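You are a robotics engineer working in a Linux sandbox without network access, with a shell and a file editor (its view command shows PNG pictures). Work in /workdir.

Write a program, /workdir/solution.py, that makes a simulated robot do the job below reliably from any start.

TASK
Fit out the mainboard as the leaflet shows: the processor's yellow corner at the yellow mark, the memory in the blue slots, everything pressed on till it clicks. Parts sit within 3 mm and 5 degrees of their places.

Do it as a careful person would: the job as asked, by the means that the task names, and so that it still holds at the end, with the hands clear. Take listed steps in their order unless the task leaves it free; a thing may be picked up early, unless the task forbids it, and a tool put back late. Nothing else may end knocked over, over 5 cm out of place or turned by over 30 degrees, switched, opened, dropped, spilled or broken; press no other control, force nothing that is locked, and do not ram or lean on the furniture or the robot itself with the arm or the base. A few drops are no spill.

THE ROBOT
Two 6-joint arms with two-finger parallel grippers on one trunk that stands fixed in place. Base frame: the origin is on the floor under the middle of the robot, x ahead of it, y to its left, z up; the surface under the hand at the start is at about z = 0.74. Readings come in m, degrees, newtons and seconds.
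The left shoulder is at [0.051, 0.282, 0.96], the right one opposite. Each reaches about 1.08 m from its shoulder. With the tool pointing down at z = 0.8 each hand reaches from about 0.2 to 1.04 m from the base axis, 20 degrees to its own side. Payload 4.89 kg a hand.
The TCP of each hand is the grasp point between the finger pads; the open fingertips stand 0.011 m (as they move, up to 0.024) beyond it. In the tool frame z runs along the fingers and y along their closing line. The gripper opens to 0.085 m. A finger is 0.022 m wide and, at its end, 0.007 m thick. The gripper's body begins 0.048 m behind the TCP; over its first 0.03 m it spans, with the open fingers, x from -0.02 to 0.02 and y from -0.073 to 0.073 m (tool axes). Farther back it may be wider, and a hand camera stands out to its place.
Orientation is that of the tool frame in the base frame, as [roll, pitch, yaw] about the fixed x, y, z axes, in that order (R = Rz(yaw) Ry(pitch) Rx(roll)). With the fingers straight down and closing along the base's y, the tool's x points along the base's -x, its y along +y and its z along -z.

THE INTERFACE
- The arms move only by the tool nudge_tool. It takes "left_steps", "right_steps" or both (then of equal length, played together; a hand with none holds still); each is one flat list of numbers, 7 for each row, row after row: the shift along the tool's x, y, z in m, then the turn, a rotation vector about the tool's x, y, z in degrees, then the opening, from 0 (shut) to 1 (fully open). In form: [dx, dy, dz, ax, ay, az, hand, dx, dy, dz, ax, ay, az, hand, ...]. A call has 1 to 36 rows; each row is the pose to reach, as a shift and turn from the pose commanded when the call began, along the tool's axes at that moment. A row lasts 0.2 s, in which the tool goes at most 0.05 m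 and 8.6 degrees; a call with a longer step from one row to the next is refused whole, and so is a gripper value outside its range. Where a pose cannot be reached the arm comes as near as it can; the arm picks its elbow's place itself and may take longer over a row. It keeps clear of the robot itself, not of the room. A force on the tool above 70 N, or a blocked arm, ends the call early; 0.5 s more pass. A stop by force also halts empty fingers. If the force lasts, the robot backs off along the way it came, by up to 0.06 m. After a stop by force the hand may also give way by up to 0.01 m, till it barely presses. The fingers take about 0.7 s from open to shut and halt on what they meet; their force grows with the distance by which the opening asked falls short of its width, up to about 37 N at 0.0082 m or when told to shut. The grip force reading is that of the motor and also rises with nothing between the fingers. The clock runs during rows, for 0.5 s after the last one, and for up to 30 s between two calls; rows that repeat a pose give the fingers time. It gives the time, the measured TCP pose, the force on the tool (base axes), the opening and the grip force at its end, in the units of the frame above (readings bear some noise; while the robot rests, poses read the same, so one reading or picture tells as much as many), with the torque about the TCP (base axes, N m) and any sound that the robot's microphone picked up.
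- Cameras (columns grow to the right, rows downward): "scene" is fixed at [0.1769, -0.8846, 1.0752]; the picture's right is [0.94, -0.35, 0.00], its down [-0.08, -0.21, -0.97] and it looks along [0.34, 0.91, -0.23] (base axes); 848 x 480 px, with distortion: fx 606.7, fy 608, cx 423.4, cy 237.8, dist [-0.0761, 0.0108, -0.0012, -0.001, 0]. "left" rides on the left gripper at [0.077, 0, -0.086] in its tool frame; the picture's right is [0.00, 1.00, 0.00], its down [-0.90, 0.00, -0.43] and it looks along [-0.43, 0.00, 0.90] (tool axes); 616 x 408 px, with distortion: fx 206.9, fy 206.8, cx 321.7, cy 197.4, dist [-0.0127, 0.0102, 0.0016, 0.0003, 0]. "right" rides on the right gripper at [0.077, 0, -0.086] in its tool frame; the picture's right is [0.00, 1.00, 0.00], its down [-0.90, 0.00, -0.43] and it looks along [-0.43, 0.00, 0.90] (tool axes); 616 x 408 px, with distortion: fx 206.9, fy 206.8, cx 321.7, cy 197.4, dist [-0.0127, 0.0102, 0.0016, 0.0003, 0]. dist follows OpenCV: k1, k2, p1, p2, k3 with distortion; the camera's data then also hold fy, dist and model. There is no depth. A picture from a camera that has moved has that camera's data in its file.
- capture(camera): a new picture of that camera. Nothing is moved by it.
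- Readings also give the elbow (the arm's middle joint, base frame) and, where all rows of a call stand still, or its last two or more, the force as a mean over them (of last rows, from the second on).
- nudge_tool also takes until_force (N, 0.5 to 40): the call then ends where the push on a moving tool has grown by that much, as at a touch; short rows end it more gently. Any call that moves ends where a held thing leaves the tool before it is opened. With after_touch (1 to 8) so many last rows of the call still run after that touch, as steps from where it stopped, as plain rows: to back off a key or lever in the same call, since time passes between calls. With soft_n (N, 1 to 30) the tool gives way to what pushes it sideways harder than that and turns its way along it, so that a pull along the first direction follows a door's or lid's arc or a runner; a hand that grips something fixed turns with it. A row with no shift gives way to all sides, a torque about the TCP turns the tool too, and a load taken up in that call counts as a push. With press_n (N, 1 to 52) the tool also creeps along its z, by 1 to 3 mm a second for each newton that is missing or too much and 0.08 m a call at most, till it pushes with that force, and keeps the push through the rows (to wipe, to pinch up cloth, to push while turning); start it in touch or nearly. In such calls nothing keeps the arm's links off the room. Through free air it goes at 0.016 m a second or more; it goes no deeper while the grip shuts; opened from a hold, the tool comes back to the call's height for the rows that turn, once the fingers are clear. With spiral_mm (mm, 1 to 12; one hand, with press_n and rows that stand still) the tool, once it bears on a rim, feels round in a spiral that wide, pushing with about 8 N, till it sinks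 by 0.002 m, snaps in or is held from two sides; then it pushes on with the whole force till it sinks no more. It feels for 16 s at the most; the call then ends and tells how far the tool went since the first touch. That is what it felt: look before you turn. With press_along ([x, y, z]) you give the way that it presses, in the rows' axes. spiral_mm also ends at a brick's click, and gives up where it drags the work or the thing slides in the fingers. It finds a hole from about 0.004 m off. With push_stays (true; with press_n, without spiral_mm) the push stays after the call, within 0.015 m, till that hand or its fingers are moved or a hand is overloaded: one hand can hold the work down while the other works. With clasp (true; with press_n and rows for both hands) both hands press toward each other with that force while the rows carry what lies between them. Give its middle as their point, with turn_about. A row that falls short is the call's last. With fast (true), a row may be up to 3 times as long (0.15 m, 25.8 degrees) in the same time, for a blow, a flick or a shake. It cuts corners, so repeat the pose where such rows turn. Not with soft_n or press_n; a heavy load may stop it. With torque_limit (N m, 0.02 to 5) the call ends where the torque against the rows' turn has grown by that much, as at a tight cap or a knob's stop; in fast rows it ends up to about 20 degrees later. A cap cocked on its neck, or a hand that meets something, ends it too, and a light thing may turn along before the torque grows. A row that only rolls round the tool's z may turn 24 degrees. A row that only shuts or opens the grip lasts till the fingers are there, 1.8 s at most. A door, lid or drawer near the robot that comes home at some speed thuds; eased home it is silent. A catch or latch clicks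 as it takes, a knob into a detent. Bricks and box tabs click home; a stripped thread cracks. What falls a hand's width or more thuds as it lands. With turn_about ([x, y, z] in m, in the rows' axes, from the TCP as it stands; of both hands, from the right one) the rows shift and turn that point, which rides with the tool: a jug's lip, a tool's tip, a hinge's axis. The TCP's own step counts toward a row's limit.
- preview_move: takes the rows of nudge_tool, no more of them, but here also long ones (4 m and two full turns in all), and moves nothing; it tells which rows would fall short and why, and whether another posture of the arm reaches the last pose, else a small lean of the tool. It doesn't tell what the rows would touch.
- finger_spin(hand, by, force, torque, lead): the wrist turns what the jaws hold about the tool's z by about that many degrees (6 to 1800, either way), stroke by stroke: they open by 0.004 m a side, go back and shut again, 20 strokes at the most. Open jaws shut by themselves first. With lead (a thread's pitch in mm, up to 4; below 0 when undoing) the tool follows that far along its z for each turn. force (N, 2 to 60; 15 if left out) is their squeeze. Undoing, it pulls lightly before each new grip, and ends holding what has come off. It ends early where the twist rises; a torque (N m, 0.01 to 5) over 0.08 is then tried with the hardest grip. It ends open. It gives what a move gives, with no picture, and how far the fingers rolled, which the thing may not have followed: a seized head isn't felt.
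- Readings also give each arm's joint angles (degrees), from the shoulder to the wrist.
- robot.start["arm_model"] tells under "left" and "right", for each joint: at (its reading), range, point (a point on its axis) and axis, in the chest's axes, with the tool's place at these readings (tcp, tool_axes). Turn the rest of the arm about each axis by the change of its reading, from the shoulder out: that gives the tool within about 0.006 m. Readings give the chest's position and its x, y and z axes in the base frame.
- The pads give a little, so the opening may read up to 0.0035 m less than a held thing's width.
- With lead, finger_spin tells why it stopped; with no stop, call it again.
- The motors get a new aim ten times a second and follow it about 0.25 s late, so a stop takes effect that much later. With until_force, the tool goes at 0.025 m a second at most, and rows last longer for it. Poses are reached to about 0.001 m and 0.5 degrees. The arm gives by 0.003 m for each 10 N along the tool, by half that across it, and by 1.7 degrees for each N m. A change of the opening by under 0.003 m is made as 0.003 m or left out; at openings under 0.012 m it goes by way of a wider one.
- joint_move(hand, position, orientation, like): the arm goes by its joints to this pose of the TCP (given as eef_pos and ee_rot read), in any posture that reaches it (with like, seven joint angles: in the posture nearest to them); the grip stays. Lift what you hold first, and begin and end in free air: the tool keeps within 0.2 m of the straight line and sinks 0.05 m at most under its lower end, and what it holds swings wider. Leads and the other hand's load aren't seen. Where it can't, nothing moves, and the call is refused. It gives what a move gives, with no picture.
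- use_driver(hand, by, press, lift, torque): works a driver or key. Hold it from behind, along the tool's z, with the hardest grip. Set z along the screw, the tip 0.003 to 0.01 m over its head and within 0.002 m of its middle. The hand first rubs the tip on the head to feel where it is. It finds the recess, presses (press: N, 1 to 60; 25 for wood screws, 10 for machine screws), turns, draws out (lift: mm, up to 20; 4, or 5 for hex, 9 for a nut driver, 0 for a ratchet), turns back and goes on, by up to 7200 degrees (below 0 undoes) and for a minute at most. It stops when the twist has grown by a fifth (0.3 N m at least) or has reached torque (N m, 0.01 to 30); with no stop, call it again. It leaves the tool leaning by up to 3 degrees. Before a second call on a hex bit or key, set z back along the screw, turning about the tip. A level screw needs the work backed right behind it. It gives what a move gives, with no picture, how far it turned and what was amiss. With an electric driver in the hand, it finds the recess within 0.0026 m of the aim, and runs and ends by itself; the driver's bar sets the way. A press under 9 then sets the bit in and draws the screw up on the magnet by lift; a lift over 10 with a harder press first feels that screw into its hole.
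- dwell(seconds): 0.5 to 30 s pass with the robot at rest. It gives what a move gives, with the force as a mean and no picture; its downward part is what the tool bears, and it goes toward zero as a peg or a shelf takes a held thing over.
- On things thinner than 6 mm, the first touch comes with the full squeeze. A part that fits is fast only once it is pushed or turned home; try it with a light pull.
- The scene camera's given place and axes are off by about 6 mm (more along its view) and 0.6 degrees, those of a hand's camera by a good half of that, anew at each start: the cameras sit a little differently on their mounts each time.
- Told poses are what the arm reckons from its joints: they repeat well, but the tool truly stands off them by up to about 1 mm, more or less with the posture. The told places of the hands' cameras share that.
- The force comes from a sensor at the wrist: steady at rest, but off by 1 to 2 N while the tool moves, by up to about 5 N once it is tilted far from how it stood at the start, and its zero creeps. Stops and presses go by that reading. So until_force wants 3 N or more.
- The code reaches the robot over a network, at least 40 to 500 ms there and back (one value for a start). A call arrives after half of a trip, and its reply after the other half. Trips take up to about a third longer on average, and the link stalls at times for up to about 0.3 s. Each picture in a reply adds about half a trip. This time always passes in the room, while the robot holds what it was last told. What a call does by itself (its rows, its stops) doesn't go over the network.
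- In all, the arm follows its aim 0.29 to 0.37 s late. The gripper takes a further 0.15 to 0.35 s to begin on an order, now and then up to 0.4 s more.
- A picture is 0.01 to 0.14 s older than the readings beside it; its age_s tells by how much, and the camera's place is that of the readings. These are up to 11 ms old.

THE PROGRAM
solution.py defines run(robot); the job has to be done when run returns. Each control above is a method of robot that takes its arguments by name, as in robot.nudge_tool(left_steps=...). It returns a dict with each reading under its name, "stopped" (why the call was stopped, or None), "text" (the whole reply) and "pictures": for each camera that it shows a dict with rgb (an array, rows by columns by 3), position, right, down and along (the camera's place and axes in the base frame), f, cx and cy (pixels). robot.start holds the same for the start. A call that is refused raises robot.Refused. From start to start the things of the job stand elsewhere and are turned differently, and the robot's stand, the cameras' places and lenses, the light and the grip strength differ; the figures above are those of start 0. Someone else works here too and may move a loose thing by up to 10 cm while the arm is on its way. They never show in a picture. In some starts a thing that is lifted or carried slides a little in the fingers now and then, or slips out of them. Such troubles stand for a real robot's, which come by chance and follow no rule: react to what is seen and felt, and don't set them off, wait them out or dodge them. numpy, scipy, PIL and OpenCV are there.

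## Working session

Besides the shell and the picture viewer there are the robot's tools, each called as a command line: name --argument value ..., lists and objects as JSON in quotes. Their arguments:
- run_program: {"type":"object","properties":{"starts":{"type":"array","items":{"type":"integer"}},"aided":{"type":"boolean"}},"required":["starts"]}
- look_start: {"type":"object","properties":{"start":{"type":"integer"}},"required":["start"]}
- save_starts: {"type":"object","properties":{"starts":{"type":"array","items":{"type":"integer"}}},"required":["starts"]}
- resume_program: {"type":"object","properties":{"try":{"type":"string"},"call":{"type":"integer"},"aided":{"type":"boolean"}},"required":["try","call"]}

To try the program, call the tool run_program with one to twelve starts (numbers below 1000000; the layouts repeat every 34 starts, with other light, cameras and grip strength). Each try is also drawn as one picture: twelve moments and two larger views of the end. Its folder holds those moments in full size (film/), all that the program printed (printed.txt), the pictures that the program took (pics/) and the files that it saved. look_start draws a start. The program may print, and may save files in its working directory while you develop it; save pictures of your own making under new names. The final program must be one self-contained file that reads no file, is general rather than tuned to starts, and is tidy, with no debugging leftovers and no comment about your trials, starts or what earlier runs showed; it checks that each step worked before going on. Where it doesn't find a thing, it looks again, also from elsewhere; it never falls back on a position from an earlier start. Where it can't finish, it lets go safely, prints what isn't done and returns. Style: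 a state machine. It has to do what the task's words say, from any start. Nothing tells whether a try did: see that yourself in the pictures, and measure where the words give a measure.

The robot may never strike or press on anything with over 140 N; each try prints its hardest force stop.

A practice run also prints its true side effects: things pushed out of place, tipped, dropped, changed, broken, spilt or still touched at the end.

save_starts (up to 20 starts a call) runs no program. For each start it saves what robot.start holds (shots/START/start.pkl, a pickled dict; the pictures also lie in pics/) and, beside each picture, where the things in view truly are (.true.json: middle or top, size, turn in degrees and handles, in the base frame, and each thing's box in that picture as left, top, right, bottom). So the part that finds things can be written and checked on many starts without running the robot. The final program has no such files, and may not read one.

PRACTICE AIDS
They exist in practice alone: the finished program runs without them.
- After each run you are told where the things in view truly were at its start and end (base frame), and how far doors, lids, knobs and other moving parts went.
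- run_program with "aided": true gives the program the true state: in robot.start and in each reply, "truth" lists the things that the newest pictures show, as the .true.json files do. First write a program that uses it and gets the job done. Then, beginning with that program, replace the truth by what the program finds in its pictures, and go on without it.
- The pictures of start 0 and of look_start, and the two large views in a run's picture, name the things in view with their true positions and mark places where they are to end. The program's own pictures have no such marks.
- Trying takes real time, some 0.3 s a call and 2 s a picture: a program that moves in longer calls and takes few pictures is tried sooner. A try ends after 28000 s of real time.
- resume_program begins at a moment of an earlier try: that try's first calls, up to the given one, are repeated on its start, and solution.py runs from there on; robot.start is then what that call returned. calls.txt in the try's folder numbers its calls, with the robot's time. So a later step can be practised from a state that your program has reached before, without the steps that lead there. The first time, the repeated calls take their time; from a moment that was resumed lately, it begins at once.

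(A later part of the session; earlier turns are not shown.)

run_program --starts '[0,18,11,13]' --aided true

```text
start 0: the program ran to its end; ended at 2381 s after 1115 calls; force stops 0; side effects: none; picture: runs/017_start0/film.png
truly, at the start (base frame, m): processor middle [0.366, -0.167, 0.754], turned -91.0 degrees; processor heat sink middle [0.583, -0.16, 0.758], turned 150.0 degrees; coin cell middle [0.363, -0.209, 0.756], turned -90.0 degrees; push pin middle [0.473, -0.275, 0.762], turned -90.0 degrees; push pin middle [0.513, -0.275, 0.762], turned -90.0 degrees; push pin middle [0.553, -0.275, 0.762], turned -90.0 degrees; push pin middle [0.593, -0.275, 0.762], turned -90.0 degrees; cooler fan middle [0.716, -0.299, 0.747], turned 120.0 degrees; memory stick middle [0.573, 0.369, 0.76], turned -90.0 degrees; memory stick middle [0.573, 0.333, 0.76], turned -90.0 degrees; memory stick middle [0.573, 0.297, 0.76], turned -90.0 degrees; memory stick middle [0.573, 0.261, 0.76], turned -90.0 degrees; red video card middle [0.424, 0.323, 0.784], turned -90.0 degrees; blue network card middle [0.366, 0.335, 0.784], turned -90.0 degrees; security module middle [0.368, 0.247, 0.757], turned -90.0 degrees; narrow heat sink middle [0.331, 0.135, 0.752], turned 97.0 degrees
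truly, at the end (base frame, m): processor middle [0.548, 0.06, 0.765], turned -90.0 degrees; processor heat sink middle [0.583, -0.16, 0.758], turned 151.0 degrees; coin cell middle [0.363, -0.209, 0.756], turned -90.0 degrees; push pin middle [0.511, 0.023, 0.777], turned -86.0 degrees; push pin middle [0.464, -0.142, 0.746], turned 180.0 degrees; push pin middle [0.586, 0.023, 0.777], turned -87.0 degrees; push pin middle [0.586, 0.098, 0.777], turned -100.0 degrees; cooler fan middle [0.475, -0.201, 0.747], turned 0.0 degrees; memory stick middle [0.555, 0.151, 0.778], turned -90.0 degrees; memory stick middle [0.555, 0.13, 0.778], turned -90.0 degrees; memory stick middle [0.555, -0.031, 0.778], turned -90.0 degrees; memory stick middle [0.555, -0.011, 0.778], turned -90.0 degrees; red video card middle [0.424, 0.323, 0.784], turned -90.0 degrees; blue network card middle [0.366, 0.335, 0.784], turned -90.0 degrees; security module middle [0.442, 0.119, 0.763], turned -34.0 degrees; narrow heat sink middle [0.617, 0.087, 0.774], turned -89.0 degrees
CRASH TypeError("<lambda>() got an unexpected keyword argument 'depth'")
calls 1115 time 2380.7

start 18: the program ran to its end; ended at 205 s after 98 calls; force stops 0; side effects: mb cpu is still touched; picture: runs/017_start18/film.png
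truly, at the start (base frame, m): processor middle [0.566, -0.109, 0.756], turned -91.0 degrees; processor heat sink middle [0.699, -0.137, 0.758], turned 24.0 degrees; coin cell middle [0.553, -0.157, 0.752], turned -100.0 degrees; push pin middle [0.673, -0.225, 0.762], turned -90.0 degrees; push pin middle [0.713, -0.225, 0.762], turned -90.0 degrees; push pin middle [0.753, -0.225, 0.762], turned -90.0 degrees; push pin middle [0.793, -0.225, 0.762], turned -90.0 degrees; cooler fan middle [0.817, -0.107, 0.747], turned -180.0 degrees; memory stick middle [0.773, 0.419, 0.76], turned -90.0 degrees; memory stick middle [0.773, 0.383, 0.76], turned -90.0 degrees; memory stick middle [0.773, 0.347, 0.76], turned -90.0 degrees; memory stick middle [0.773, 0.311, 0.76], turned -90.0 degrees; red video card middle [0.624, 0.373, 0.784], turned -90.0 degrees; blue network card middle [0.566, 0.385, 0.784], turned -90.0 degrees; security module middle [0.568, 0.297, 0.757], turned -90.0 degrees; narrow heat sink middle [0.516, 0.367, 0.752], turned 33.0 degrees
truly, at the end (base frame, m): processor middle [0.76, 0.071, 0.764], turned -93.0 degrees; processor heat sink middle [0.699, -0.137, 0.758], turned 24.0 degrees; coin cell middle [0.553, -0.157, 0.752], turned -100.0 degrees; push pin middle [0.673, -0.225, 0.762], turned -90.0 degrees; push pin middle [0.713, -0.225, 0.762], turned -90.0 degrees; push pin middle [0.753, -0.225, 0.762], turned -90.0 degrees; push pin middle [0.793, -0.225, 0.762], turned -90.0 degrees; cooler fan middle [0.817, -0.107, 0.747], turned -180.0 degrees; memory stick middle [0.773, 0.419, 0.76], turned -90.0 degrees; memory stick middle [0.773, 0.383, 0.76], turned -90.0 degrees; memory stick middle [0.773, 0.347, 0.76], turned -90.0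 degrees; memory stick middle [0.773, 0.311, 0.76], turned -90.0 degrees; red video card middle [0.624, 0.373, 0.784], turned -90.0 degrees; blue network card middle [0.566, 0.385, 0.784], turned -90.0 degrees; narrow heat sink middle [0.516, 0.367, 0.752], turned 33.0 degrees; narrow heat sink middle [0.562, 0.055, 0.752], turned 105.0 degrees
CRASH TypeError("<lambda>() got an unexpected keyword argument 'depth'")
calls 98 time 205.0

start 11: the program ran to its end; ended at 936 s after 384 calls; force stops 0; side effects: mb pin2 is still touched; picture: runs/017_start11/film.png
truly, at the start (base frame, m): processor middle [0.513, -0.249, 0.756], turned -90.0 degrees; processor heat sink middle [0.726, -0.271, 0.758], turned -88.0 degrees; coin cell middle [0.511, -0.297, 0.751], turned -97.0 degrees; push pin middle [0.623, -0.375, 0.762], turned -90.0 degrees; push pin middle [0.663, -0.375, 0.762], turned -90.0 degrees; push pin middle [0.703, -0.375, 0.762], turned -90.0 degrees; push pin middle [0.743, -0.375, 0.762], turned -90.0 degrees; cooler fan middle [0.615, -0.277, 0.747], turned -105.0 degrees; memory stick middle [0.723, 0.269, 0.76], turned -90.0 degrees; memory stick middle [0.723, 0.233, 0.76], turned -90.0 degrees; memory stick middle [0.723, 0.197, 0.76], turned -90.0 degrees; memory stick middle [0.723, 0.161, 0.76], turned -90.0 degrees; red video card middle [0.574, 0.223, 0.784], turned -90.0 degrees; blue network card middle [0.516, 0.235, 0.784], turned -90.0 degrees; security module middle [0.518, 0.147, 0.757], turned -90.0 degrees; narrow heat sink middle [0.498, -0.103, 0.752], turned 132.0 degrees
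truly, at the end (base frame, m): processor heat sink middle [0.698, -0.039, 0.786], turned -90.0 degrees; coin cell middle [0.511, -0.297, 0.751], turned -97.0 degrees; push pin middle [0.623, -0.375, 0.762], turned -90.0 degrees; push pin middle [0.624, 0.019, 0.765], turned 174.0 degrees; push pin middle [0.736, -0.077, 0.778], turned -78.0 degrees; push pin middle [0.736, -0.002, 0.779], turned 57.0 degrees; cooler fan middle [0.615, -0.277, 0.747], turned -105.0 degrees; memory stick middle [0.723, 0.269, 0.76], turned -90.0 degrees; memory stick middle [0.723, 0.233, 0.76], turned -90.0 degrees; memory stick middle [0.723, 0.197, 0.76], turned -90.0 degrees; memory stick middle [0.723, 0.161, 0.76], turned -90.0 degrees; red video card middle [0.574, 0.223, 0.784], turned -90.0 degrees; blue network card middle [0.516, 0.235, 0.784], turned -90.0 degrees; security module middle [0.518, 0.147, 0.757], turned -90.0 degrees; narrow heat sink middle [0.498, -0.103, 0.752], turned 132.0 degrees; narrow heat sink middle [0.659, -0.193, 0.752], turned -167.0 degrees
CRASH TypeError("<lambda>() got an unexpected keyword argument 'depth'")
calls 384 time 935.5

start 13: the program ran to its end; ended at 1703 s after 871 calls; force stops 0; side effects: pt black lead b was pushed out of place; mb memory4 is still touched; picture: runs/017_start13/film.png
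truly, at the start (base frame, m): processor middle [0.519, -0.25, 0.756], turned -97.0 degrees; processor heat sink middle [0.689, -0.264, 0.758], turned -166.0 degrees; coin cell middle [0.513, -0.309, 0.756], turned -90.0 degrees; push pin middle [0.623, -0.375, 0.762], turned -90.0 degrees; push pin middle [0.663, -0.375, 0.762], turned -90.0 degrees; push pin middle [0.703, -0.375, 0.762], turned -90.0 degrees; push pin middle [0.743, -0.375, 0.762], turned -90.0 degrees; cooler fan middle [0.811, -0.292, 0.747], turned 112.0 degrees; memory stick middle [0.723, 0.269, 0.76], turned -90.0 degrees; memory stick middle [0.723, 0.233, 0.76], turned -90.0 degrees; memory stick middle [0.723, 0.197, 0.76], turned -90.0 degrees; memory stick middle [0.723, 0.161, 0.76], turned -90.0 degrees; red video card middle [0.574, 0.223, 0.784], turned -90.0 degrees; blue network card middle [0.516, 0.235, 0.784], turned -90.0 degrees; security module middle [0.518, 0.147, 0.757], turned -90.0 degrees; narrow heat sink middle [0.519, 0.03, 0.752], turned -89.0 degrees
truly, at the end (base frame, m): processor heat sink middle [0.698, -0.04, 0.786], turned -90.0 degrees; coin cell middle [0.513, -0.309, 0.756], turned -90.0 degrees; push pin middle [0.661, -0.078, 0.778], turned -162.0 degrees; push pin middle [0.661, -0.003, 0.778], turned 55.0 degrees; push pin middle [0.736, -0.056, 0.778], turned 179.0 degrees; push pin middle [0.736, -0.002, 0.779], turned -98.0 degrees; cooler fan middle [0.698, -0.04, 0.806], turned 0.0 degrees; memory stick middle [0.723, 0.269, 0.76], turned -90.0 degrees; memory stick middle [0.723, 0.233, 0.76], turned -90.0 degrees; memory stick middle [0.723, 0.197, 0.76], turned -90.0 degrees; memory stick middle [0.71, 0.027, 0.772], turned 0.0 degrees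; red video card middle [0.574, 0.223, 0.784], turned -90.0 degrees; narrow heat sink middle [0.767, -0.067, 0.774], turned -90.0 degrees; narrow heat sink middle [0.767, -0.013, 0.774], turned -90.0 degrees; square heat sink middle [0.585, -0.124, 0.771], turned 90.0 degrees; small cooler rotor middle [0.698, -0.04, 0.807], turned to 20.2 degrees (shut 0.0, open 360.0)
truly, parts that move: small cooler rotor turns from 0 (shut) to 360 (open) degrees: 20.2 at the start, 20.2 to 20.2 on the way, 20.2 at the end
CRASH TypeError("<lambda>() got an unexpected keyword argument 'depth'")
calls 871 time 1702.8
```

```bash
cd /workdir/dev; cat trace.py; cat sab.py; python3 st.py 017 all | head -100; wc -l src/*.py
```

```text
import traceback
_F=open('trace.txt','w');JOB=[None]
def T(*a):
    r=BENCH[0].hands[0].robot;print('%4d %6.0f'%(r.n,r.last['time']),*a,file=_F,flush=True)
def B(p):
    b=BENCH[0].board;p=inv(b)@p if b is not None else p
    return '[%.1f %.1f %.1f y%.1f t%.1f]'%(*spot(p),yaw_of(p),tilt_of(p))
def _desc(s):
    if s is None or s.pose is None: return '-'
    at=s.pose@s.grasp.hold;return '%s(w%.1f o%.0f y%.0f t%.0f c%.1f+%.1f)'%(s.hand.side[0],s.grasp.width,s.opening,yaw_of(at),tilt_of(at),s.cost,s.grasp.cost)
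def _truth(J):
    if not J.part: return ''
    r=BENCH[0].hands[0].robot;L=[t for t in r.last.get('truth') or [] if J.part.kind.name in t['name']]
    if not L: return ''
    t=min(L,key=lambda t:norm(np.array(t['centre'])*1e3-J.part.middle))
    return 'truth-mine %s yaw %.1f tilt %.1f'%(np.array(t['centre'])*1e3-J.part.middle,t['yaw']+90,t['tilt'])
def _wrap_state(name):
    f=getattr(Job,name)
    def g(J):
        JOB[0]=J;TAG[0]=name;c=_t.process_time();T('==',name,J.part.kind.name if J.part else '')
        try: return f(J)
        except Exception as e:
            T('!!',repr(e),'' if isinstance(e,Setback) else traceback.format_exc(),[B(h.pose) for h in J.bench.hands]);raise
        finally:
            if name!='choose': T('   end cpu %.1f'%(_t.process_time()-c),B(J.part.pose) if J.part else '',_truth(J))
    setattr(Job,name,g)
for _s in State:
    if _s is not State.DONE: _wrap_state(_s.name.lower())
def _wrap(owner,name,say):
    f=getattr(owner,name) if owner else globals()[name]
    def g(*a,**k):
        r=f(*a,**k);s=say(r,*a,**k)
        if s: T('  ',name,s)
        return r
    if owner: setattr(owner,name,g)
    else: globals()[name]=g
import sys as _sys
_wrap(None,'plan_route',lambda r,*a:'NONE' if not r else _desc(r.start)+('=>' if r.final else '->')+_desc(r.goal)+(' taker '+_desc(r.taker) if r.taker else ''))
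_wrap(None,'search',lambda r,*a,**k:' '.join('%s q%.2f'%(B(f.pose),f.quality) for f in r[:1]) or 'nothing')
_wrap(None,'refine',lambda r,sh,p,*a,**k:'%s q%.2f moved %.1f %.1f'%(B(r.pose),r.quality,*apart(r.pose,p,sh.middle)) if _sys._getframe(2).f_code.co_name in ('aim','push_home') else '')
_wrap(None,'calibrate',lambda r,*a:'mount %s board %s'%(step_between(np.eye(4),r[0])*[1,1,1,57.3,57.3,57.3],spot(r[1])))
_wrap(None,'register',lambda r,v,b:'%s'%(spot(r@b)-spot(b)))
_wrap(Hand,'feel',lambda r,h,d,f,*a,**k:'%s %.0f %gN -> %s %s F%s w%.1f clicks %d'%(h.side[0],d,f,r,B(h.pose),h.force,h.width,h.clicks))
_wrap(Hand,'grip',lambda r,h,o:'%s %.1f -> %.1f F%s'%(h.side[0],o,h.width,h.force))
_wrap(None,'fit_in_hand',lambda r,sh,h,p,v:'change %s q%.2f'%(step_between(p,inv(h)@r.pose,sh.middle)*[1,1,1,57.3,57.3,57.3],r.quality))
_wrap(Job,'fit_at',lambda r,J,g,v:'%s q%.2f moved %.1f %.1f'%(B(r.pose),r.quality,*apart(r.pose,g,J.part.kind.shape.middle)))
_wrap(Hand,'draw',lambda r,h,*a:'%s %s w%.1f'%(r,B(h.pose),h.width))
_wrap(Hand,'rub',lambda r,h,*a:'%s %s %s'%(a,B(h.pose),h.stopped))
_fin=Job.finish
def _finish(J):
    if J.todo and J.part and SKIP:
        print('SKIP',J.part.kind.name);T('SKIP')
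        if J.part.holder:
            try: J.lay_down()
            except Exception: return _fin(J)
        J.part.seated=True;J.todo.pop(0);return State.CHOOSE
    return _fin(J)
Job.finish=_finish;SKIP=True;Job.PATIENCE=4
_print=print
def print(*a,**k):
    if k or a[0] in('CRASH','calls'): return _print(*a,**k)
    T('PRINT',*a)
def run(robot):
    J=Job(Spy(robot))
    if 'PRE' in globals(): PRE(J)
    try: J.run()
    except Exception as e: print('CRASH',repr(e))
    r=J.bench.hands[0].robot;print('calls',r.n,'time',r.last['time'])
# dev only: lets parts fall on their way, to practise the recoveries
SAB={'done':set(),'count':None};SHARE=0.6
_play=Hand.play
def _splay(h,poses,**k):
    J=JOB[0]
    if h.load and TAG[0]=='insert' and id(h.load) not in SAB['done']:
        if 'rng' not in SAB: SAB['rng']=np.random.default_rng(int(J.bench.board[0,3]*1e4))
        r=SAB['rng'];far=norm((spot(poses[-1])-spot(h.pose))[:2])>30
        if far or r.random()<0.15:
            SAB['done'].add(id(h.load))
            if r.random()<SHARE:
                n=int(r.integers(1,len(poses)));rows=[];tool=inv(h.pose@UPRIGHT);P=(list(poses)+[poses[-1]]*3)[:n+3]
                for i,pose in enumerate(P):
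                    s=step_between(np.eye(4),tool@pose@UPRIGHT);rows+=[*s[:3]/1000,*np.degrees(s[3:]),0 if i<n-2 else (h.width+3)/SPAN]
                h.read(h.robot.nudge_tool(**{h.side+'_steps':list(map(float,rows))}));T('   SABOTAGE',B(h.pose))
                return _play(h,[h.pose]*3)
    return _play(h,poses,**k)
Hand.play=_splay
017_start0 1115 cpu61:lpM(slip)lpMHMiu sink146:lp(slip)(slip)lpi(slip)(slip)lpi(slip)SKIP! pin197:lpi(slip)lpLlpMiu22 pin311:lpi21 pin339:lpi(slip)lpi(slip)lpLlpLlpSKIP! pin431:lpi21 fan456:lpi(slip)lpi(nomeet)MSlpi(nomeet)Mi(nomeet)Mi(nomeet)SKIP!L squ565:lpi(slip)lpi21 nar613:lpi21 nar640:lpi(slip)lpMHMiu mem736:lpi(slip)lpMi21 mem783:lpi21 mem804:lpi21 mem830:lpi(slip)lpi21 sec876:lpi(slip)l(sight)l(sight)lp?(TypeError("<lambda>() got an unexpected keyword argument )
017_start11 384 cpu61:lpiu sink96:lpiu pin126:lpi(slip)l(sight)lpMi28 pin263:lpi(slip)lpMi21 pin321:lpi(slip)lp?(noget)lp?(noget)lp?(noget)lp?(TypeError("<lambda>() got an unexpected keyword argument )
017_start13 871 cpu61:lpi(slip)lpMiu sink126:lpi(slip)lpiu pin179:lpi(slip)lpMHMi21 pin249:lpi(slip)lp(closed)lpMLlpMLlpSKIP! pin395:lpi(slip)lpMHMi21 pin486:lpi(slip)lpMi21 fan541:lpi21 squ569:lpi(slip)lpi21 nar615:lpi(slip)lpMSlpi21 nar780:lpSlpi21 mem829:lpi(slip)lp?(TypeError("<lambda>() got an unexpected keyword argument )
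017_start18 98 cpu61:lpi(slip)lp?(TypeError("<lambda>() got an unexpected keyword argument )
  339 src/a_geometry.py
  210 src/b1_models.py
   22 src/b2_marks.py
  251 src/c1_vision.py
  164 src/c2_search.py
  199 src/d_hand.py
   64 src/e_board.py
  112 src/f_bench.py
  186 src/g_plan.py
  470 src/h_job.py
 2017 total
```

```bash
cd /workdir/dev; cat src/h_job.py
```

```text
# ---------------------------------------------------------------------------------- the job

TOUCH, NUDGE, PULL = 5, 9, 30    # newtons
PRESSES, PUSHES = (14, 21, 28), (22, 34)    # newtons, with a part in the fingers and under them
# Hand poses over the board (the left hand's; the right's are mirrored): place, roll, pitch, yaw.
CALIBRATION_POSES = [(30, 0, 90, 20, 0, 0), (20, 30, 75, 0, 0, 60), (10, 0, 80, 0, 0, 0),
                     (20, -30, 75, 0, 0, -60), (0, 0, 90, 0, -20, 0), (30, -10, 85, -30, 0, 0)]
SURVEY_PLACES = [(-133, 130), (7, 150), (127, 150), (127, 320), (7, 320), (-133, 320)]
# Where around its seat a part that does not go in is tried.
FEELERS = [(0, 0), (0.9, 0), (-0.9, 0), (0, 0.9), (0, -0.9)]
RESTING = doubt((8, 8, 0.25), (0.2, 0.2, 15))


class State(Enum):
    FIND_BOARD = auto()
    CALIBRATE = auto()
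    SURVEY = auto()
    CHOOSE = auto()
    LOCATE = auto()
    PICK = auto()
    SLIDE_OUT = auto()
    MEASURE = auto()
    SET_DOWN = auto()
    LAY_DOWN = auto()
    HAND_OVER = auto()
    INSERT = auto()
    PUSH_HOME = auto()
    RECOVER = auto()
    FINISH = auto()
    DONE = auto()


class Job:
    """The state machine: each state is a method that does its step and names the next state."""

    PATIENCE = 9    # setbacks that are borne on one part

    def __init__(self, robot):
        self.troubles = (Setback, robot.Refused)
        self.bench = Bench(robot)
        self.todo = [(kind, seat) for kind in KINDS for seat in kind.seats]
        self.part = self.seat = self.route = self.source = None
        self.views, self.tried = [], []
        self.setbacks = self.pushes = self.slides = 0

    def run(self):
        state = State.FIND_BOARD
        while state is not State.DONE:
            try:
                state = getattr(self, state.name.lower())()
            except self.troubles as trouble:
                print(f'{self.part.kind.name if self.part else "survey"}, {state.name}: {trouble}')
                self.setbacks += 1
                state = State.RECOVER if self.setbacks <= self.PATIENCE else State.FINISH

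    # -- getting to know the bench

    def find_board(self):
        bench, views = self.bench, []
        for hand in bench.hands:
            hand.move(shift(z=max(1070 - spot(hand.pose)[Z], 0)) @ hand.pose)
        for x, y in ((520, 230), (680, 200), (420, 160), (600, 330)):
            for hand in bench.hands:
                hand.move(shift(x + 15 * self.setbacks, hand.outward * y, 1070))
            views = views[-2:] + [hand.look() for hand in bench.hands]
            fits = search(BOARD, views, [], (600, 0, bench.table), 350, attitudes())
            if fits and fits[0].quality > 0.13:
                bench.board = levelled(fits[0].pose)
                bench.fixtures, bench.parts = [Body(BOARD, bench.board)], []
                return State.CALIBRATE
        raise Setback('the mainboard is not in sight')

    def calibrate(self):
        """Measures each camera's mount on the board, and ties both arms to the board."""
        bench = self.bench
        for hand in bench.hands:
            bench.rest(hand.other)
            views = []
            for pose in np.multiply(CALIBRATION_POSES, [1, hand.outward] * 3):
                pose = bench.board @ shift(*pose[:3]) @ turn('xyz', pose[3:])
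                bench.travel(hand, bench.viewpoint(hand, pose))
                views.append(hand.look())
            mount, board = calibrate(views, bench.board)
            if hand is bench.hands[0]:
                bench.board = board
            hand.mount, hand.frame = hand.mount @ mount, bench.board @ inv(board) @ hand.frame
        bench.table = spot(bench.board)[Z] - BOARD_HEIGHT
        bench.fixtures = [Body(BOARD, bench.board)]
        return State.SURVEY

    def overview(self, offset=(0, 0, 0)):
        """Pictures of the whole bench."""
        bench, views = self.bench, []
        for hand in bench.hands[::-1]:
            bench.rest(hand.other)
            hand.opening = SPAN
            for x, y in SURVEY_PLACES:
                pose = bench.board @ shift(x, hand.outward * y, 185) @ shift(*offset)
                bench.travel(hand, bench.viewpoint(hand, pose))
                views.append(hand.look())
        return views

    def survey(self):
        """Finds the leaflet, the racks with their parts, and the parts that lie loose."""
        racked = {kind for rack in RACKS for kind, _ in rack.stock}
        missing = [LEAFLET, *RACKS[::-1], *(kind for kind, _ in self.todo if kind not in racked)]
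        for offset in ((0, 0, 0), (-50, 60, -20), (-25, -60, 30)):
            views = self.overview(offset)
            missing = [thing for thing in missing if not self.discover(thing, views)]
            if not missing:
                return State.CHOOSE
        raise Setback('some things are not in sight')

    def discover(self, thing, views):
        bench = self.bench
        centre = spot(bench.board, (0, 0, -BOARD_HEIGHT))
        reach, ways, least = (350, 480), attitudes(), 0.23
        if thing is LEAFLET:
            shape, centre, reach = LEAFLET_FOOT, centre + [270, 0, 0], (140, 350)
            ways = [way for way in ways if abs(yaw_of(way)) < 40]
        elif thing in RACKS:
            shape = thing.stocked
        else:
            shape, least = thing.shape, thing.quality
            ways = attitudes(max(thing.symmetry, thing.lookalikes))
        fits = search(shape, views, bench.things(), centre, reach, ways)
        if not fits or fits[0].quality < least:
            return False
        pose = shift(*spot(fits[0].pose)[:2], bench.table) @ turn('z', yaw_of(fits[0].pose))
        if thing is LEAFLET:
            bench.fixtures.append(Body(LEAFLET, pose))
        elif thing in RACKS:
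            bench.fixtures.append(Body(thing.shape, pose))
            bench.parts += [Part(kind, pose @ shift(*place)) for kind, place in thing.stock]
        else:
            bench.parts.append(Part(thing, right_way_round(thing, pose, views, bench.things())))
        return True

    # -- finding the next part

    def choose(self):
        if not self.todo:
            return State.FINISH
        kind, place = self.todo[0]
        self.seat = self.bench.board @ shift(*place)
        self.part = min((part for part in self.bench.parts if part.kind is kind and not part.seated),
                        key=lambda part: norm(part.middle - spot(self.seat)))
        self.source, self.tried = self.part.pose, []
        self.setbacks = self.pushes = self.slides = 0
        return State.LOCATE

    def locate(self):
        part, kind = self.part, self.part.kind
        for count, guess in enumerate(self.guesses()):
            self.views = self.look_around(spot(guess, kind.shape.middle), 55, 85)
            fit = self.fit_at(guess, self.views)
            miss = apart(fit.pose, guess, kind.shape.middle)[0]
            undisturbed = count == 0 and miss < 4 and not self.setbacks
            least = kind.quality * (0.7 if undisturbed else np.clip(1.1 - 0.1 * self.setbacks, 0.7, 1))
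            if fit.quality > least and miss < 14:
                part.pose = right_way_round(kind, fit.pose, self.views, self.bench.things(part))
                return State.PUSH_HOME if self.at_seat() and self.pushes < 3 else State.PICK
        raise Setback('it is not in sight')

    def guesses(self):
        """Poses that the part may have: as last known, then as found in ever wider searches."""
        yield self.part.pose
        yield from self.finds(self.views, self.part.middle, 110)
        for place in (self.part.middle, spot(self.source)):
            yield from self.finds(self.look_around(place, 90, 150), place, 170)
        yield from self.finds(self.overview(), spot(self.bench.board), (350, 480))

    def finds(self, views, place, reach):
        """The likeliest poses of the part around a place, standing or fallen."""
        kind, others = self.part.kind, self.bench.things(self.part)
        centre, symmetry = (*place[:2], self.bench.table), max(kind.symmetry, kind.lookalikes)
        if kind.stands:
            fits = search(kind.shape, views, others, centre, reach, attitudes(symmetry))
            yield from (fit.pose for fit in fits[:1] if fit.quality > 1.3 * kind.quality)
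        fits = search(kind.shape, views, others, centre, reach, attitudes(symmetry, True), aloft=True)
        fits = [fit for fit in fits if fit.quality > 0.7 * kind.quality]
        elsewhere = [fit for fit in fits if apart(fit.pose, fits[0].pose, kind.shape.middle)[0] > 15]
        yield from (fit.pose for fit in fits[:1] + elsewhere[:1])

    def look_around(self, point, spread, height):
        """Pictures of a place from three sides, by the nearer hand."""
        bench, views = self.bench, []
        hand = bench.nearer_hand(point)
        bench.rest(hand.other)
        hand.opening = SPAN
        for x, y in (40 + spread / 2, spread), (40 + spread / 2, -spread), (50 - spread, 0):
            bench.travel(hand, bench.viewpoint(hand, shift(*point + [x, hand.outward * y, height])))
            views.append(hand.look())
        return views

    def fit_at(self, guess, views):
        """Fits the part near a guess; as resting flat unless the pictures clearly say no."""
        shape, others = self.part.kind.shape, self.bench.things(self.part)
        free = refine(shape, guess, views, others)
        beside = shift(*step_between(guess, free.pose, shape.middle)[:2]) @ guess
        starts = [bedded(shape, pose, others) for pose in (guess, beside, free.pose)]
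        fits = [refine(shape, pose, views, others, (pose, RESTING)) for pose in starts] + [free]
        return fits[np.argmax(np.multiply([fit.quality for fit in fits], (1.3, 1.3, 1.15, 1)))]

    def seat_for(self, pose):
        """The seat, turned so as to be nearest to a pose of the part."""
        return min(self.seat @ self.part.kind.turns, key=lambda seat: apart(seat, pose)[1])

    def at_seat(self):
        """Whether the part is so close to its seat that it can be pressed home from there."""
        part, seat = self.part, self.seat_for(self.part.pose)
        offset, play = spot(part.pose) - spot(seat), 6 if part.kind.sunken else 2.5
        return (norm(offset[:2]) < play and offset[Z] < part.kind.catch + 2
                and apart(seat, part.pose)[1] < 2.5 * play)

    # -- taking it

    def pick(self):
        part, bench = self.part, self.bench
        holds, nearer, at_seat = [], bench.nearer_hand(part.middle), self.at_seat()
        for hand, grasp in product(bench.hands, grasps_of(part.kind)):
            failures = sum(1.0 + 0.7 * np.allclose(grasp.hold[:3, :3], old.hold[:3, :3])
                           for old in self.tried[1:] if old.width == grasp.width)
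            holds.append((hand, grasp._replace(cost=grasp.cost + failures + (hand is not nearer))))
        self.route = plan_route(bench, part, self.seat, holds)
        if not self.route:
            return State.SLIDE_OUT
        stand = self.route.start
        self.source = part.pose = stand.pose
        self.tried.append(stand.grasp)
        if len(self.tried) > self.PATIENCE:
            return State.FINISH
        bench.rest(stand.hand.other)
        self.aim(stand)
        self.seize(stand)
        if not stand.hand.draw(30, PULL):
            part.hand_to(None)
            if not at_seat:
                raise Setback('it does not come free')
            self.let_go(stand.hand, stand.opening)
            return self.tick_off()
        self.pushes = 0
        if not self.route.goal:
            return State.LAY_DOWN
        return self.next_leg() if tilt_of(stand.pose) < 3 else State.MEASURE

    def slide_out(self):
        """Draws a part that the fingers cannot get around into the open, with their tips on its top."""
        part, bench = self.part, self.bench
        hand, offset = bench.nearer_hand(part.middle), ways_out(bench, part)[self.slides % 6]
        self.slides += 1
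        bench.rest(hand.other)
        hand.grip(0)
        touch = pushing_pose(hand, part.body, part.kind.shape.middle, bench.things(part))
        bench.travel(hand, shift(z=30) @ touch)
        if hand.feel(36, TOUCH, slow=36):
            hand.rub(offset, depth=6)
        self.source = part.pose = shift(*offset) @ part.pose
        raise Setback('the fingers could not get around it')

    def aim(self, stand):
        """Brings the open hand before the part, and makes sure that the part is still there."""
        hand, part, others = stand.hand, self.part, self.bench.things(self.part)
        hand.opening = stand.opening
        self.bench.travel(hand, part.pose @ stand.grasp.hold @ shift(z=APPROACH))
        prior = part.pose, doubt((0.25, 0.5, 0.05), 0.1, hand.pose)
        fit = refine(part.kind.shape, part.pose, [hand.look()], others, prior, (2.0, 1.0))
        if fit.quality < 0.4 * part.kind.quality and not part.holder and self.setbacks < 2:
            raise Setback('it is no longer where it was seen')
        if apart(fit.pose, part.pose)[0] < 2:
            part.pose = fit.pose
        hand.settle(part.pose @ stand.grasp.hold @ shift(z=APPROACH))

    def seize(self, stand):
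        hand, grasp, kind = stand.hand, stand.grasp, self.part.kind
        target, scant = self.part.pose @ grasp.hold, grasp.scant and not self.part.holder
        if hand.feel(APPROACH + 6 * scant, TOUCH, -target[:3, Z], slow=14 + 6 * scant):
            if spot(inv(target) @ hand.pose)[Z] > 2.5:
                raise Setback('the fingers met something on their way')
            # The fingertips advance as they shut; around a thin part they are to brush the ground.
            advance = fingertip(grasp.width) - fingertip(stand.opening)
            hand.play([shift(z=-1.5 if scant else advance + 0.3) @ hand.pose] * 2)
        hand.grip(0)
        widths = [grip.width for grip in kind.grips] if kind.sunken else [grasp.width]
        if hand.width < 0.5 or not any(-2.2 < hand.width - width < 2.6 for width in widths):
            raise Setback(f'the fingers closed to {hand.width:.1f} mm instead of {grasp.width} mm')
        self.part.hand_to(hand)

    def measure(self):
        """Holds the part over the board, where both cameras see how it sits in the fingers."""
        part, bench = self.part, self.bench
        hand, shape, side = part.holder, part.kind.shape, -part.holder.outward
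        station = bench.board @ shift(-65, 0, 105)
        facing = turn('z', side * (35 if hand.width < 15 and shape.radius > 40 else 55))
        pose = station @ facing @ shift(*-spot(part.place, shape.middle))
        while not bench.is_free(hand, pose, pose, 12) and pose[Z, 3] < bench.table + 300:
            station, pose = shift(z=15) @ station, shift(z=15) @ pose
        bench.travel(hand, pose)
        hand.other.opening = 15
        bench.travel(hand.other, station @ shift(40, side * 100, -15) @ turn('x', -side * 40)
                     @ shift(z=fingertip(0)))
        views = [hand.look(), hand.other.look()]
        held = register(views[0], bench.board) @ hand.pose
        register(views[1], bench.board)
        bench.rest(hand.other)
        fit = fit_in_hand(shape, held, part.place, views)
        if fit.quality < 0.6 * part.kind.quality:
            return State.LAY_DOWN
        part.place = inv(held) @ right_way_round(part.kind, fit.pose, views, [])
        return self.next_leg()

    def next_leg(self):
        """Plans on from the way in which the part now sits in the fingers."""
        part, hand = self.part, self.part.holder
        self.route = plan_route(self.bench, part, self.seat, [(hand, Grasp(inv(part.place), hand.width))])
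        if not self.route.goal:
            return State.LAY_DOWN
        if self.route.final:
            return State.INSERT
        return State.HAND_OVER if self.route.taker else State.SET_DOWN

    # -- changing the grasp

    def set_down(self):
        goal = self.route.goal
        self.bench.travel(goal.hand, shift(z=45) @ goal.pose @ goal.grasp.hold)
        if not goal.hand.feel(53, TOUCH):
            raise Setback('it does not meet the table')
        self.let_go(goal.hand, goal.opening)
        self.source = self.part.pose = goal.pose
        return State.LOCATE

    def lay_down(self):
        """Puts whatever the hand holds on a bare spot of the table, whichever way up."""
        part, hand = self.part, self.part.holder
        self.bench.rest(hand.other)
        self.bench.travel(hand, shift(z=140) @ free_patch(self.bench, part))
        hand.move(shift(z=30 - fall_height(part.kind.shape, part.pose, self.bench.things(part))) @ hand.pose)
        hand.feel(50, TOUCH, slow=36)
        self.let_go(hand, hand.width + 14)
        self.source = part.pose
        return State.LOCATE

    def hand_over(self):
        giver, taker = self.route.goal, self.route.taker
        self.bench.travel(giver.hand, giver.pose @ giver.grasp.hold)
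        taker.hand.opening = taker.opening
        self.bench.travel(taker.hand, self.part.pose @ taker.grasp.hold @ shift(z=2 * APPROACH))
        taker.hand.move(self.part.pose @ taker.grasp.hold @ shift(z=APPROACH))
        self.aim(taker)
        self.seize(taker)
        self.let_go(giver.hand, giver.opening, 2 * APPROACH)
        self.bench.rest(giver.hand)
        return State.MEASURE

    @staticmethod
    def let_go(hand, opening, distance=APPROACH):
        if hand.load:
            sunken = hand.load.kind.sunken
            hand.load.hand_to(None)
            if sunken:
                hand.grip(hand.width + 0.8)    # the pads guide it down
        hand.grip(opening)
        hand.feel(distance, 20, hand.pose[:3, Z], slow=0)

    # -- fitting it

    def insert(self):
        """Lowers the part into its seat and, where the fingers have room, presses it home."""
        part, goal = self.part, self.route.goal
        hand, kind = goal.hand, part.kind
        seated = shift(z=-kind.catch) @ goal.pose
        self.bench.travel(hand, shift(z=kind.rim + 16) @ seated @ goal.grasp.hold)
        home = inv(register(hand.look(), self.bench.board)) @ seated @ goal.grasp.hold
        level, clicks = spot(home)[Z], hand.clicks
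        for x, y in FEELERS if self.setbacks else FEELERS[:1]:
            hand.settle(shift(x, y, kind.rim + 9) @ home)
            if not hand.feel(kind.rim + 17, TOUCH if kind.sunken else NUDGE):
                raise Setback('it does not meet its seat')
            height = spot(hand.pose)[Z] - level
            if hand.clicks > clicks:
                break
            if height < kind.catch + 1.5:
                if kind.sunken:
                    hand.settle(shift(x, y, height + 0.6) @ home)
                    break
                if (hand.press(level, PRESSES if kind.clicks else PRESSES[:1])
                        or spot(hand.pose)[Z] - level < max(height - 2, 1)):
                    break
            hand.move(shift(z=8) @ hand.pose)
        else:
            raise Setback(f'it stands {height:.1f} mm above its seat')
        self.let_go(hand, goal.opening)
        self.source = part.pose = seated
        return self.tick_off() if kind.clicks and hand.clicks > clicks else State.PUSH_HOME

    def push_home(self):
        """Presses the part on with the shut fingers; without a click, touch and sight decide."""
        part, bench, kind = self.part, self.bench, self.part.kind
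        hand = min(bench.hands, key=lambda hand: norm(spot(hand.pose) - part.middle))
        seat, others = self.seat_for(part.pose), bench.things(part)
        offset = step_between(seat, part.pose, kind.shape.middle)[:2] * kind.sunken
        clicks, heights = hand.clicks, []
        self.pushes += 1
        bench.rest(hand.other)
        hand.grip(0)
        for x, y in kind.push_at:
            home = pushing_pose(hand, Body(kind.shape, seat), (x, y, 0), others)
            level = spot(home)[Z]
            bench.travel(hand, shift(*offset, kind.rim + 6) @ home)
            if hand.feel(kind.rim + 12, TOUCH) and kind.sunken and self.pushes > 1:
                hand.rub(-offset, self.pushes - 0.5)
                hand.feel(8, TOUCH)
            if spot(hand.pose)[Z] - level < (kind.catch + 2 if kind.clicks else 1):
                hand.press(level, PUSHES if kind.clicks else PRESSES[-1:])
            heights.append(spot(hand.pose)[Z] - level)
            hand.move(shift(z=APPROACH) @ home)
            if kind.clicks and hand.clicks > clicks:
                return self.tick_off()
        view = hand.look()
        register(view, bench.board)
        distance, angle = apart(refine(kind.shape, seat, [view], others, (seat, RESTING)).pose, seat)
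        if not -3 < max(heights) < 0.7 or distance > 2 or angle > 3:
            raise Setback(f'it is {max(heights):.1f} mm above and {distance:.1f} mm beside its place')
        return self.tick_off()

    def tick_off(self):
        self.part.pose, self.part.seated = self.seat_for(self.part.pose), True
        self.todo.pop(0)
        return State.CHOOSE

    # -- when things go wrong, and at the end

    def recover(self):
        """Frees the empty hands, and takes the part up again from wherever it is now."""
        part = self.part
        for hand in self.bench.hands:
            if not hand.load and spot(hand.pose)[Z] < self.bench.table + 240:
                self.let_go(hand, max(hand.opening, hand.width + 5 * (hand.opening == 0)))
        if not part:
            return State.FIND_BOARD
        if part.holder:
            self.bench.rest(part.holder.other)
            part.holder.draw(25, PULL)
            return State.MEASURE
        if norm(step_between(part.pose, self.source)[:2]) < 3:
            part.pose = self.source
        else:
            drop = fall_height(part.kind.shape, part.pose, self.bench.things(part))
            part.pose = shift(z=-drop) @ part.pose
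        return State.LOCATE

    def finish(self):
        """Lets go of what is still held, takes the hands clear and tells what is left undone."""
        for hand in sorted(self.bench.hands, key=lambda hand: bool(hand.load)):
            try:
                if hand.load:
                    self.lay_down()
                self.bench.rest(hand)
            except self.troubles as trouble:
                print(f'the {hand.side} hand stays where it is: {trouble}')
        if self.todo:
            print('not fitted:', ', '.join(kind.name for kind, _ in self.todo))
        else:
            print('the mainboard is fitted out')
        return State.DONE


def run(robot):
    Job(robot).run()
```

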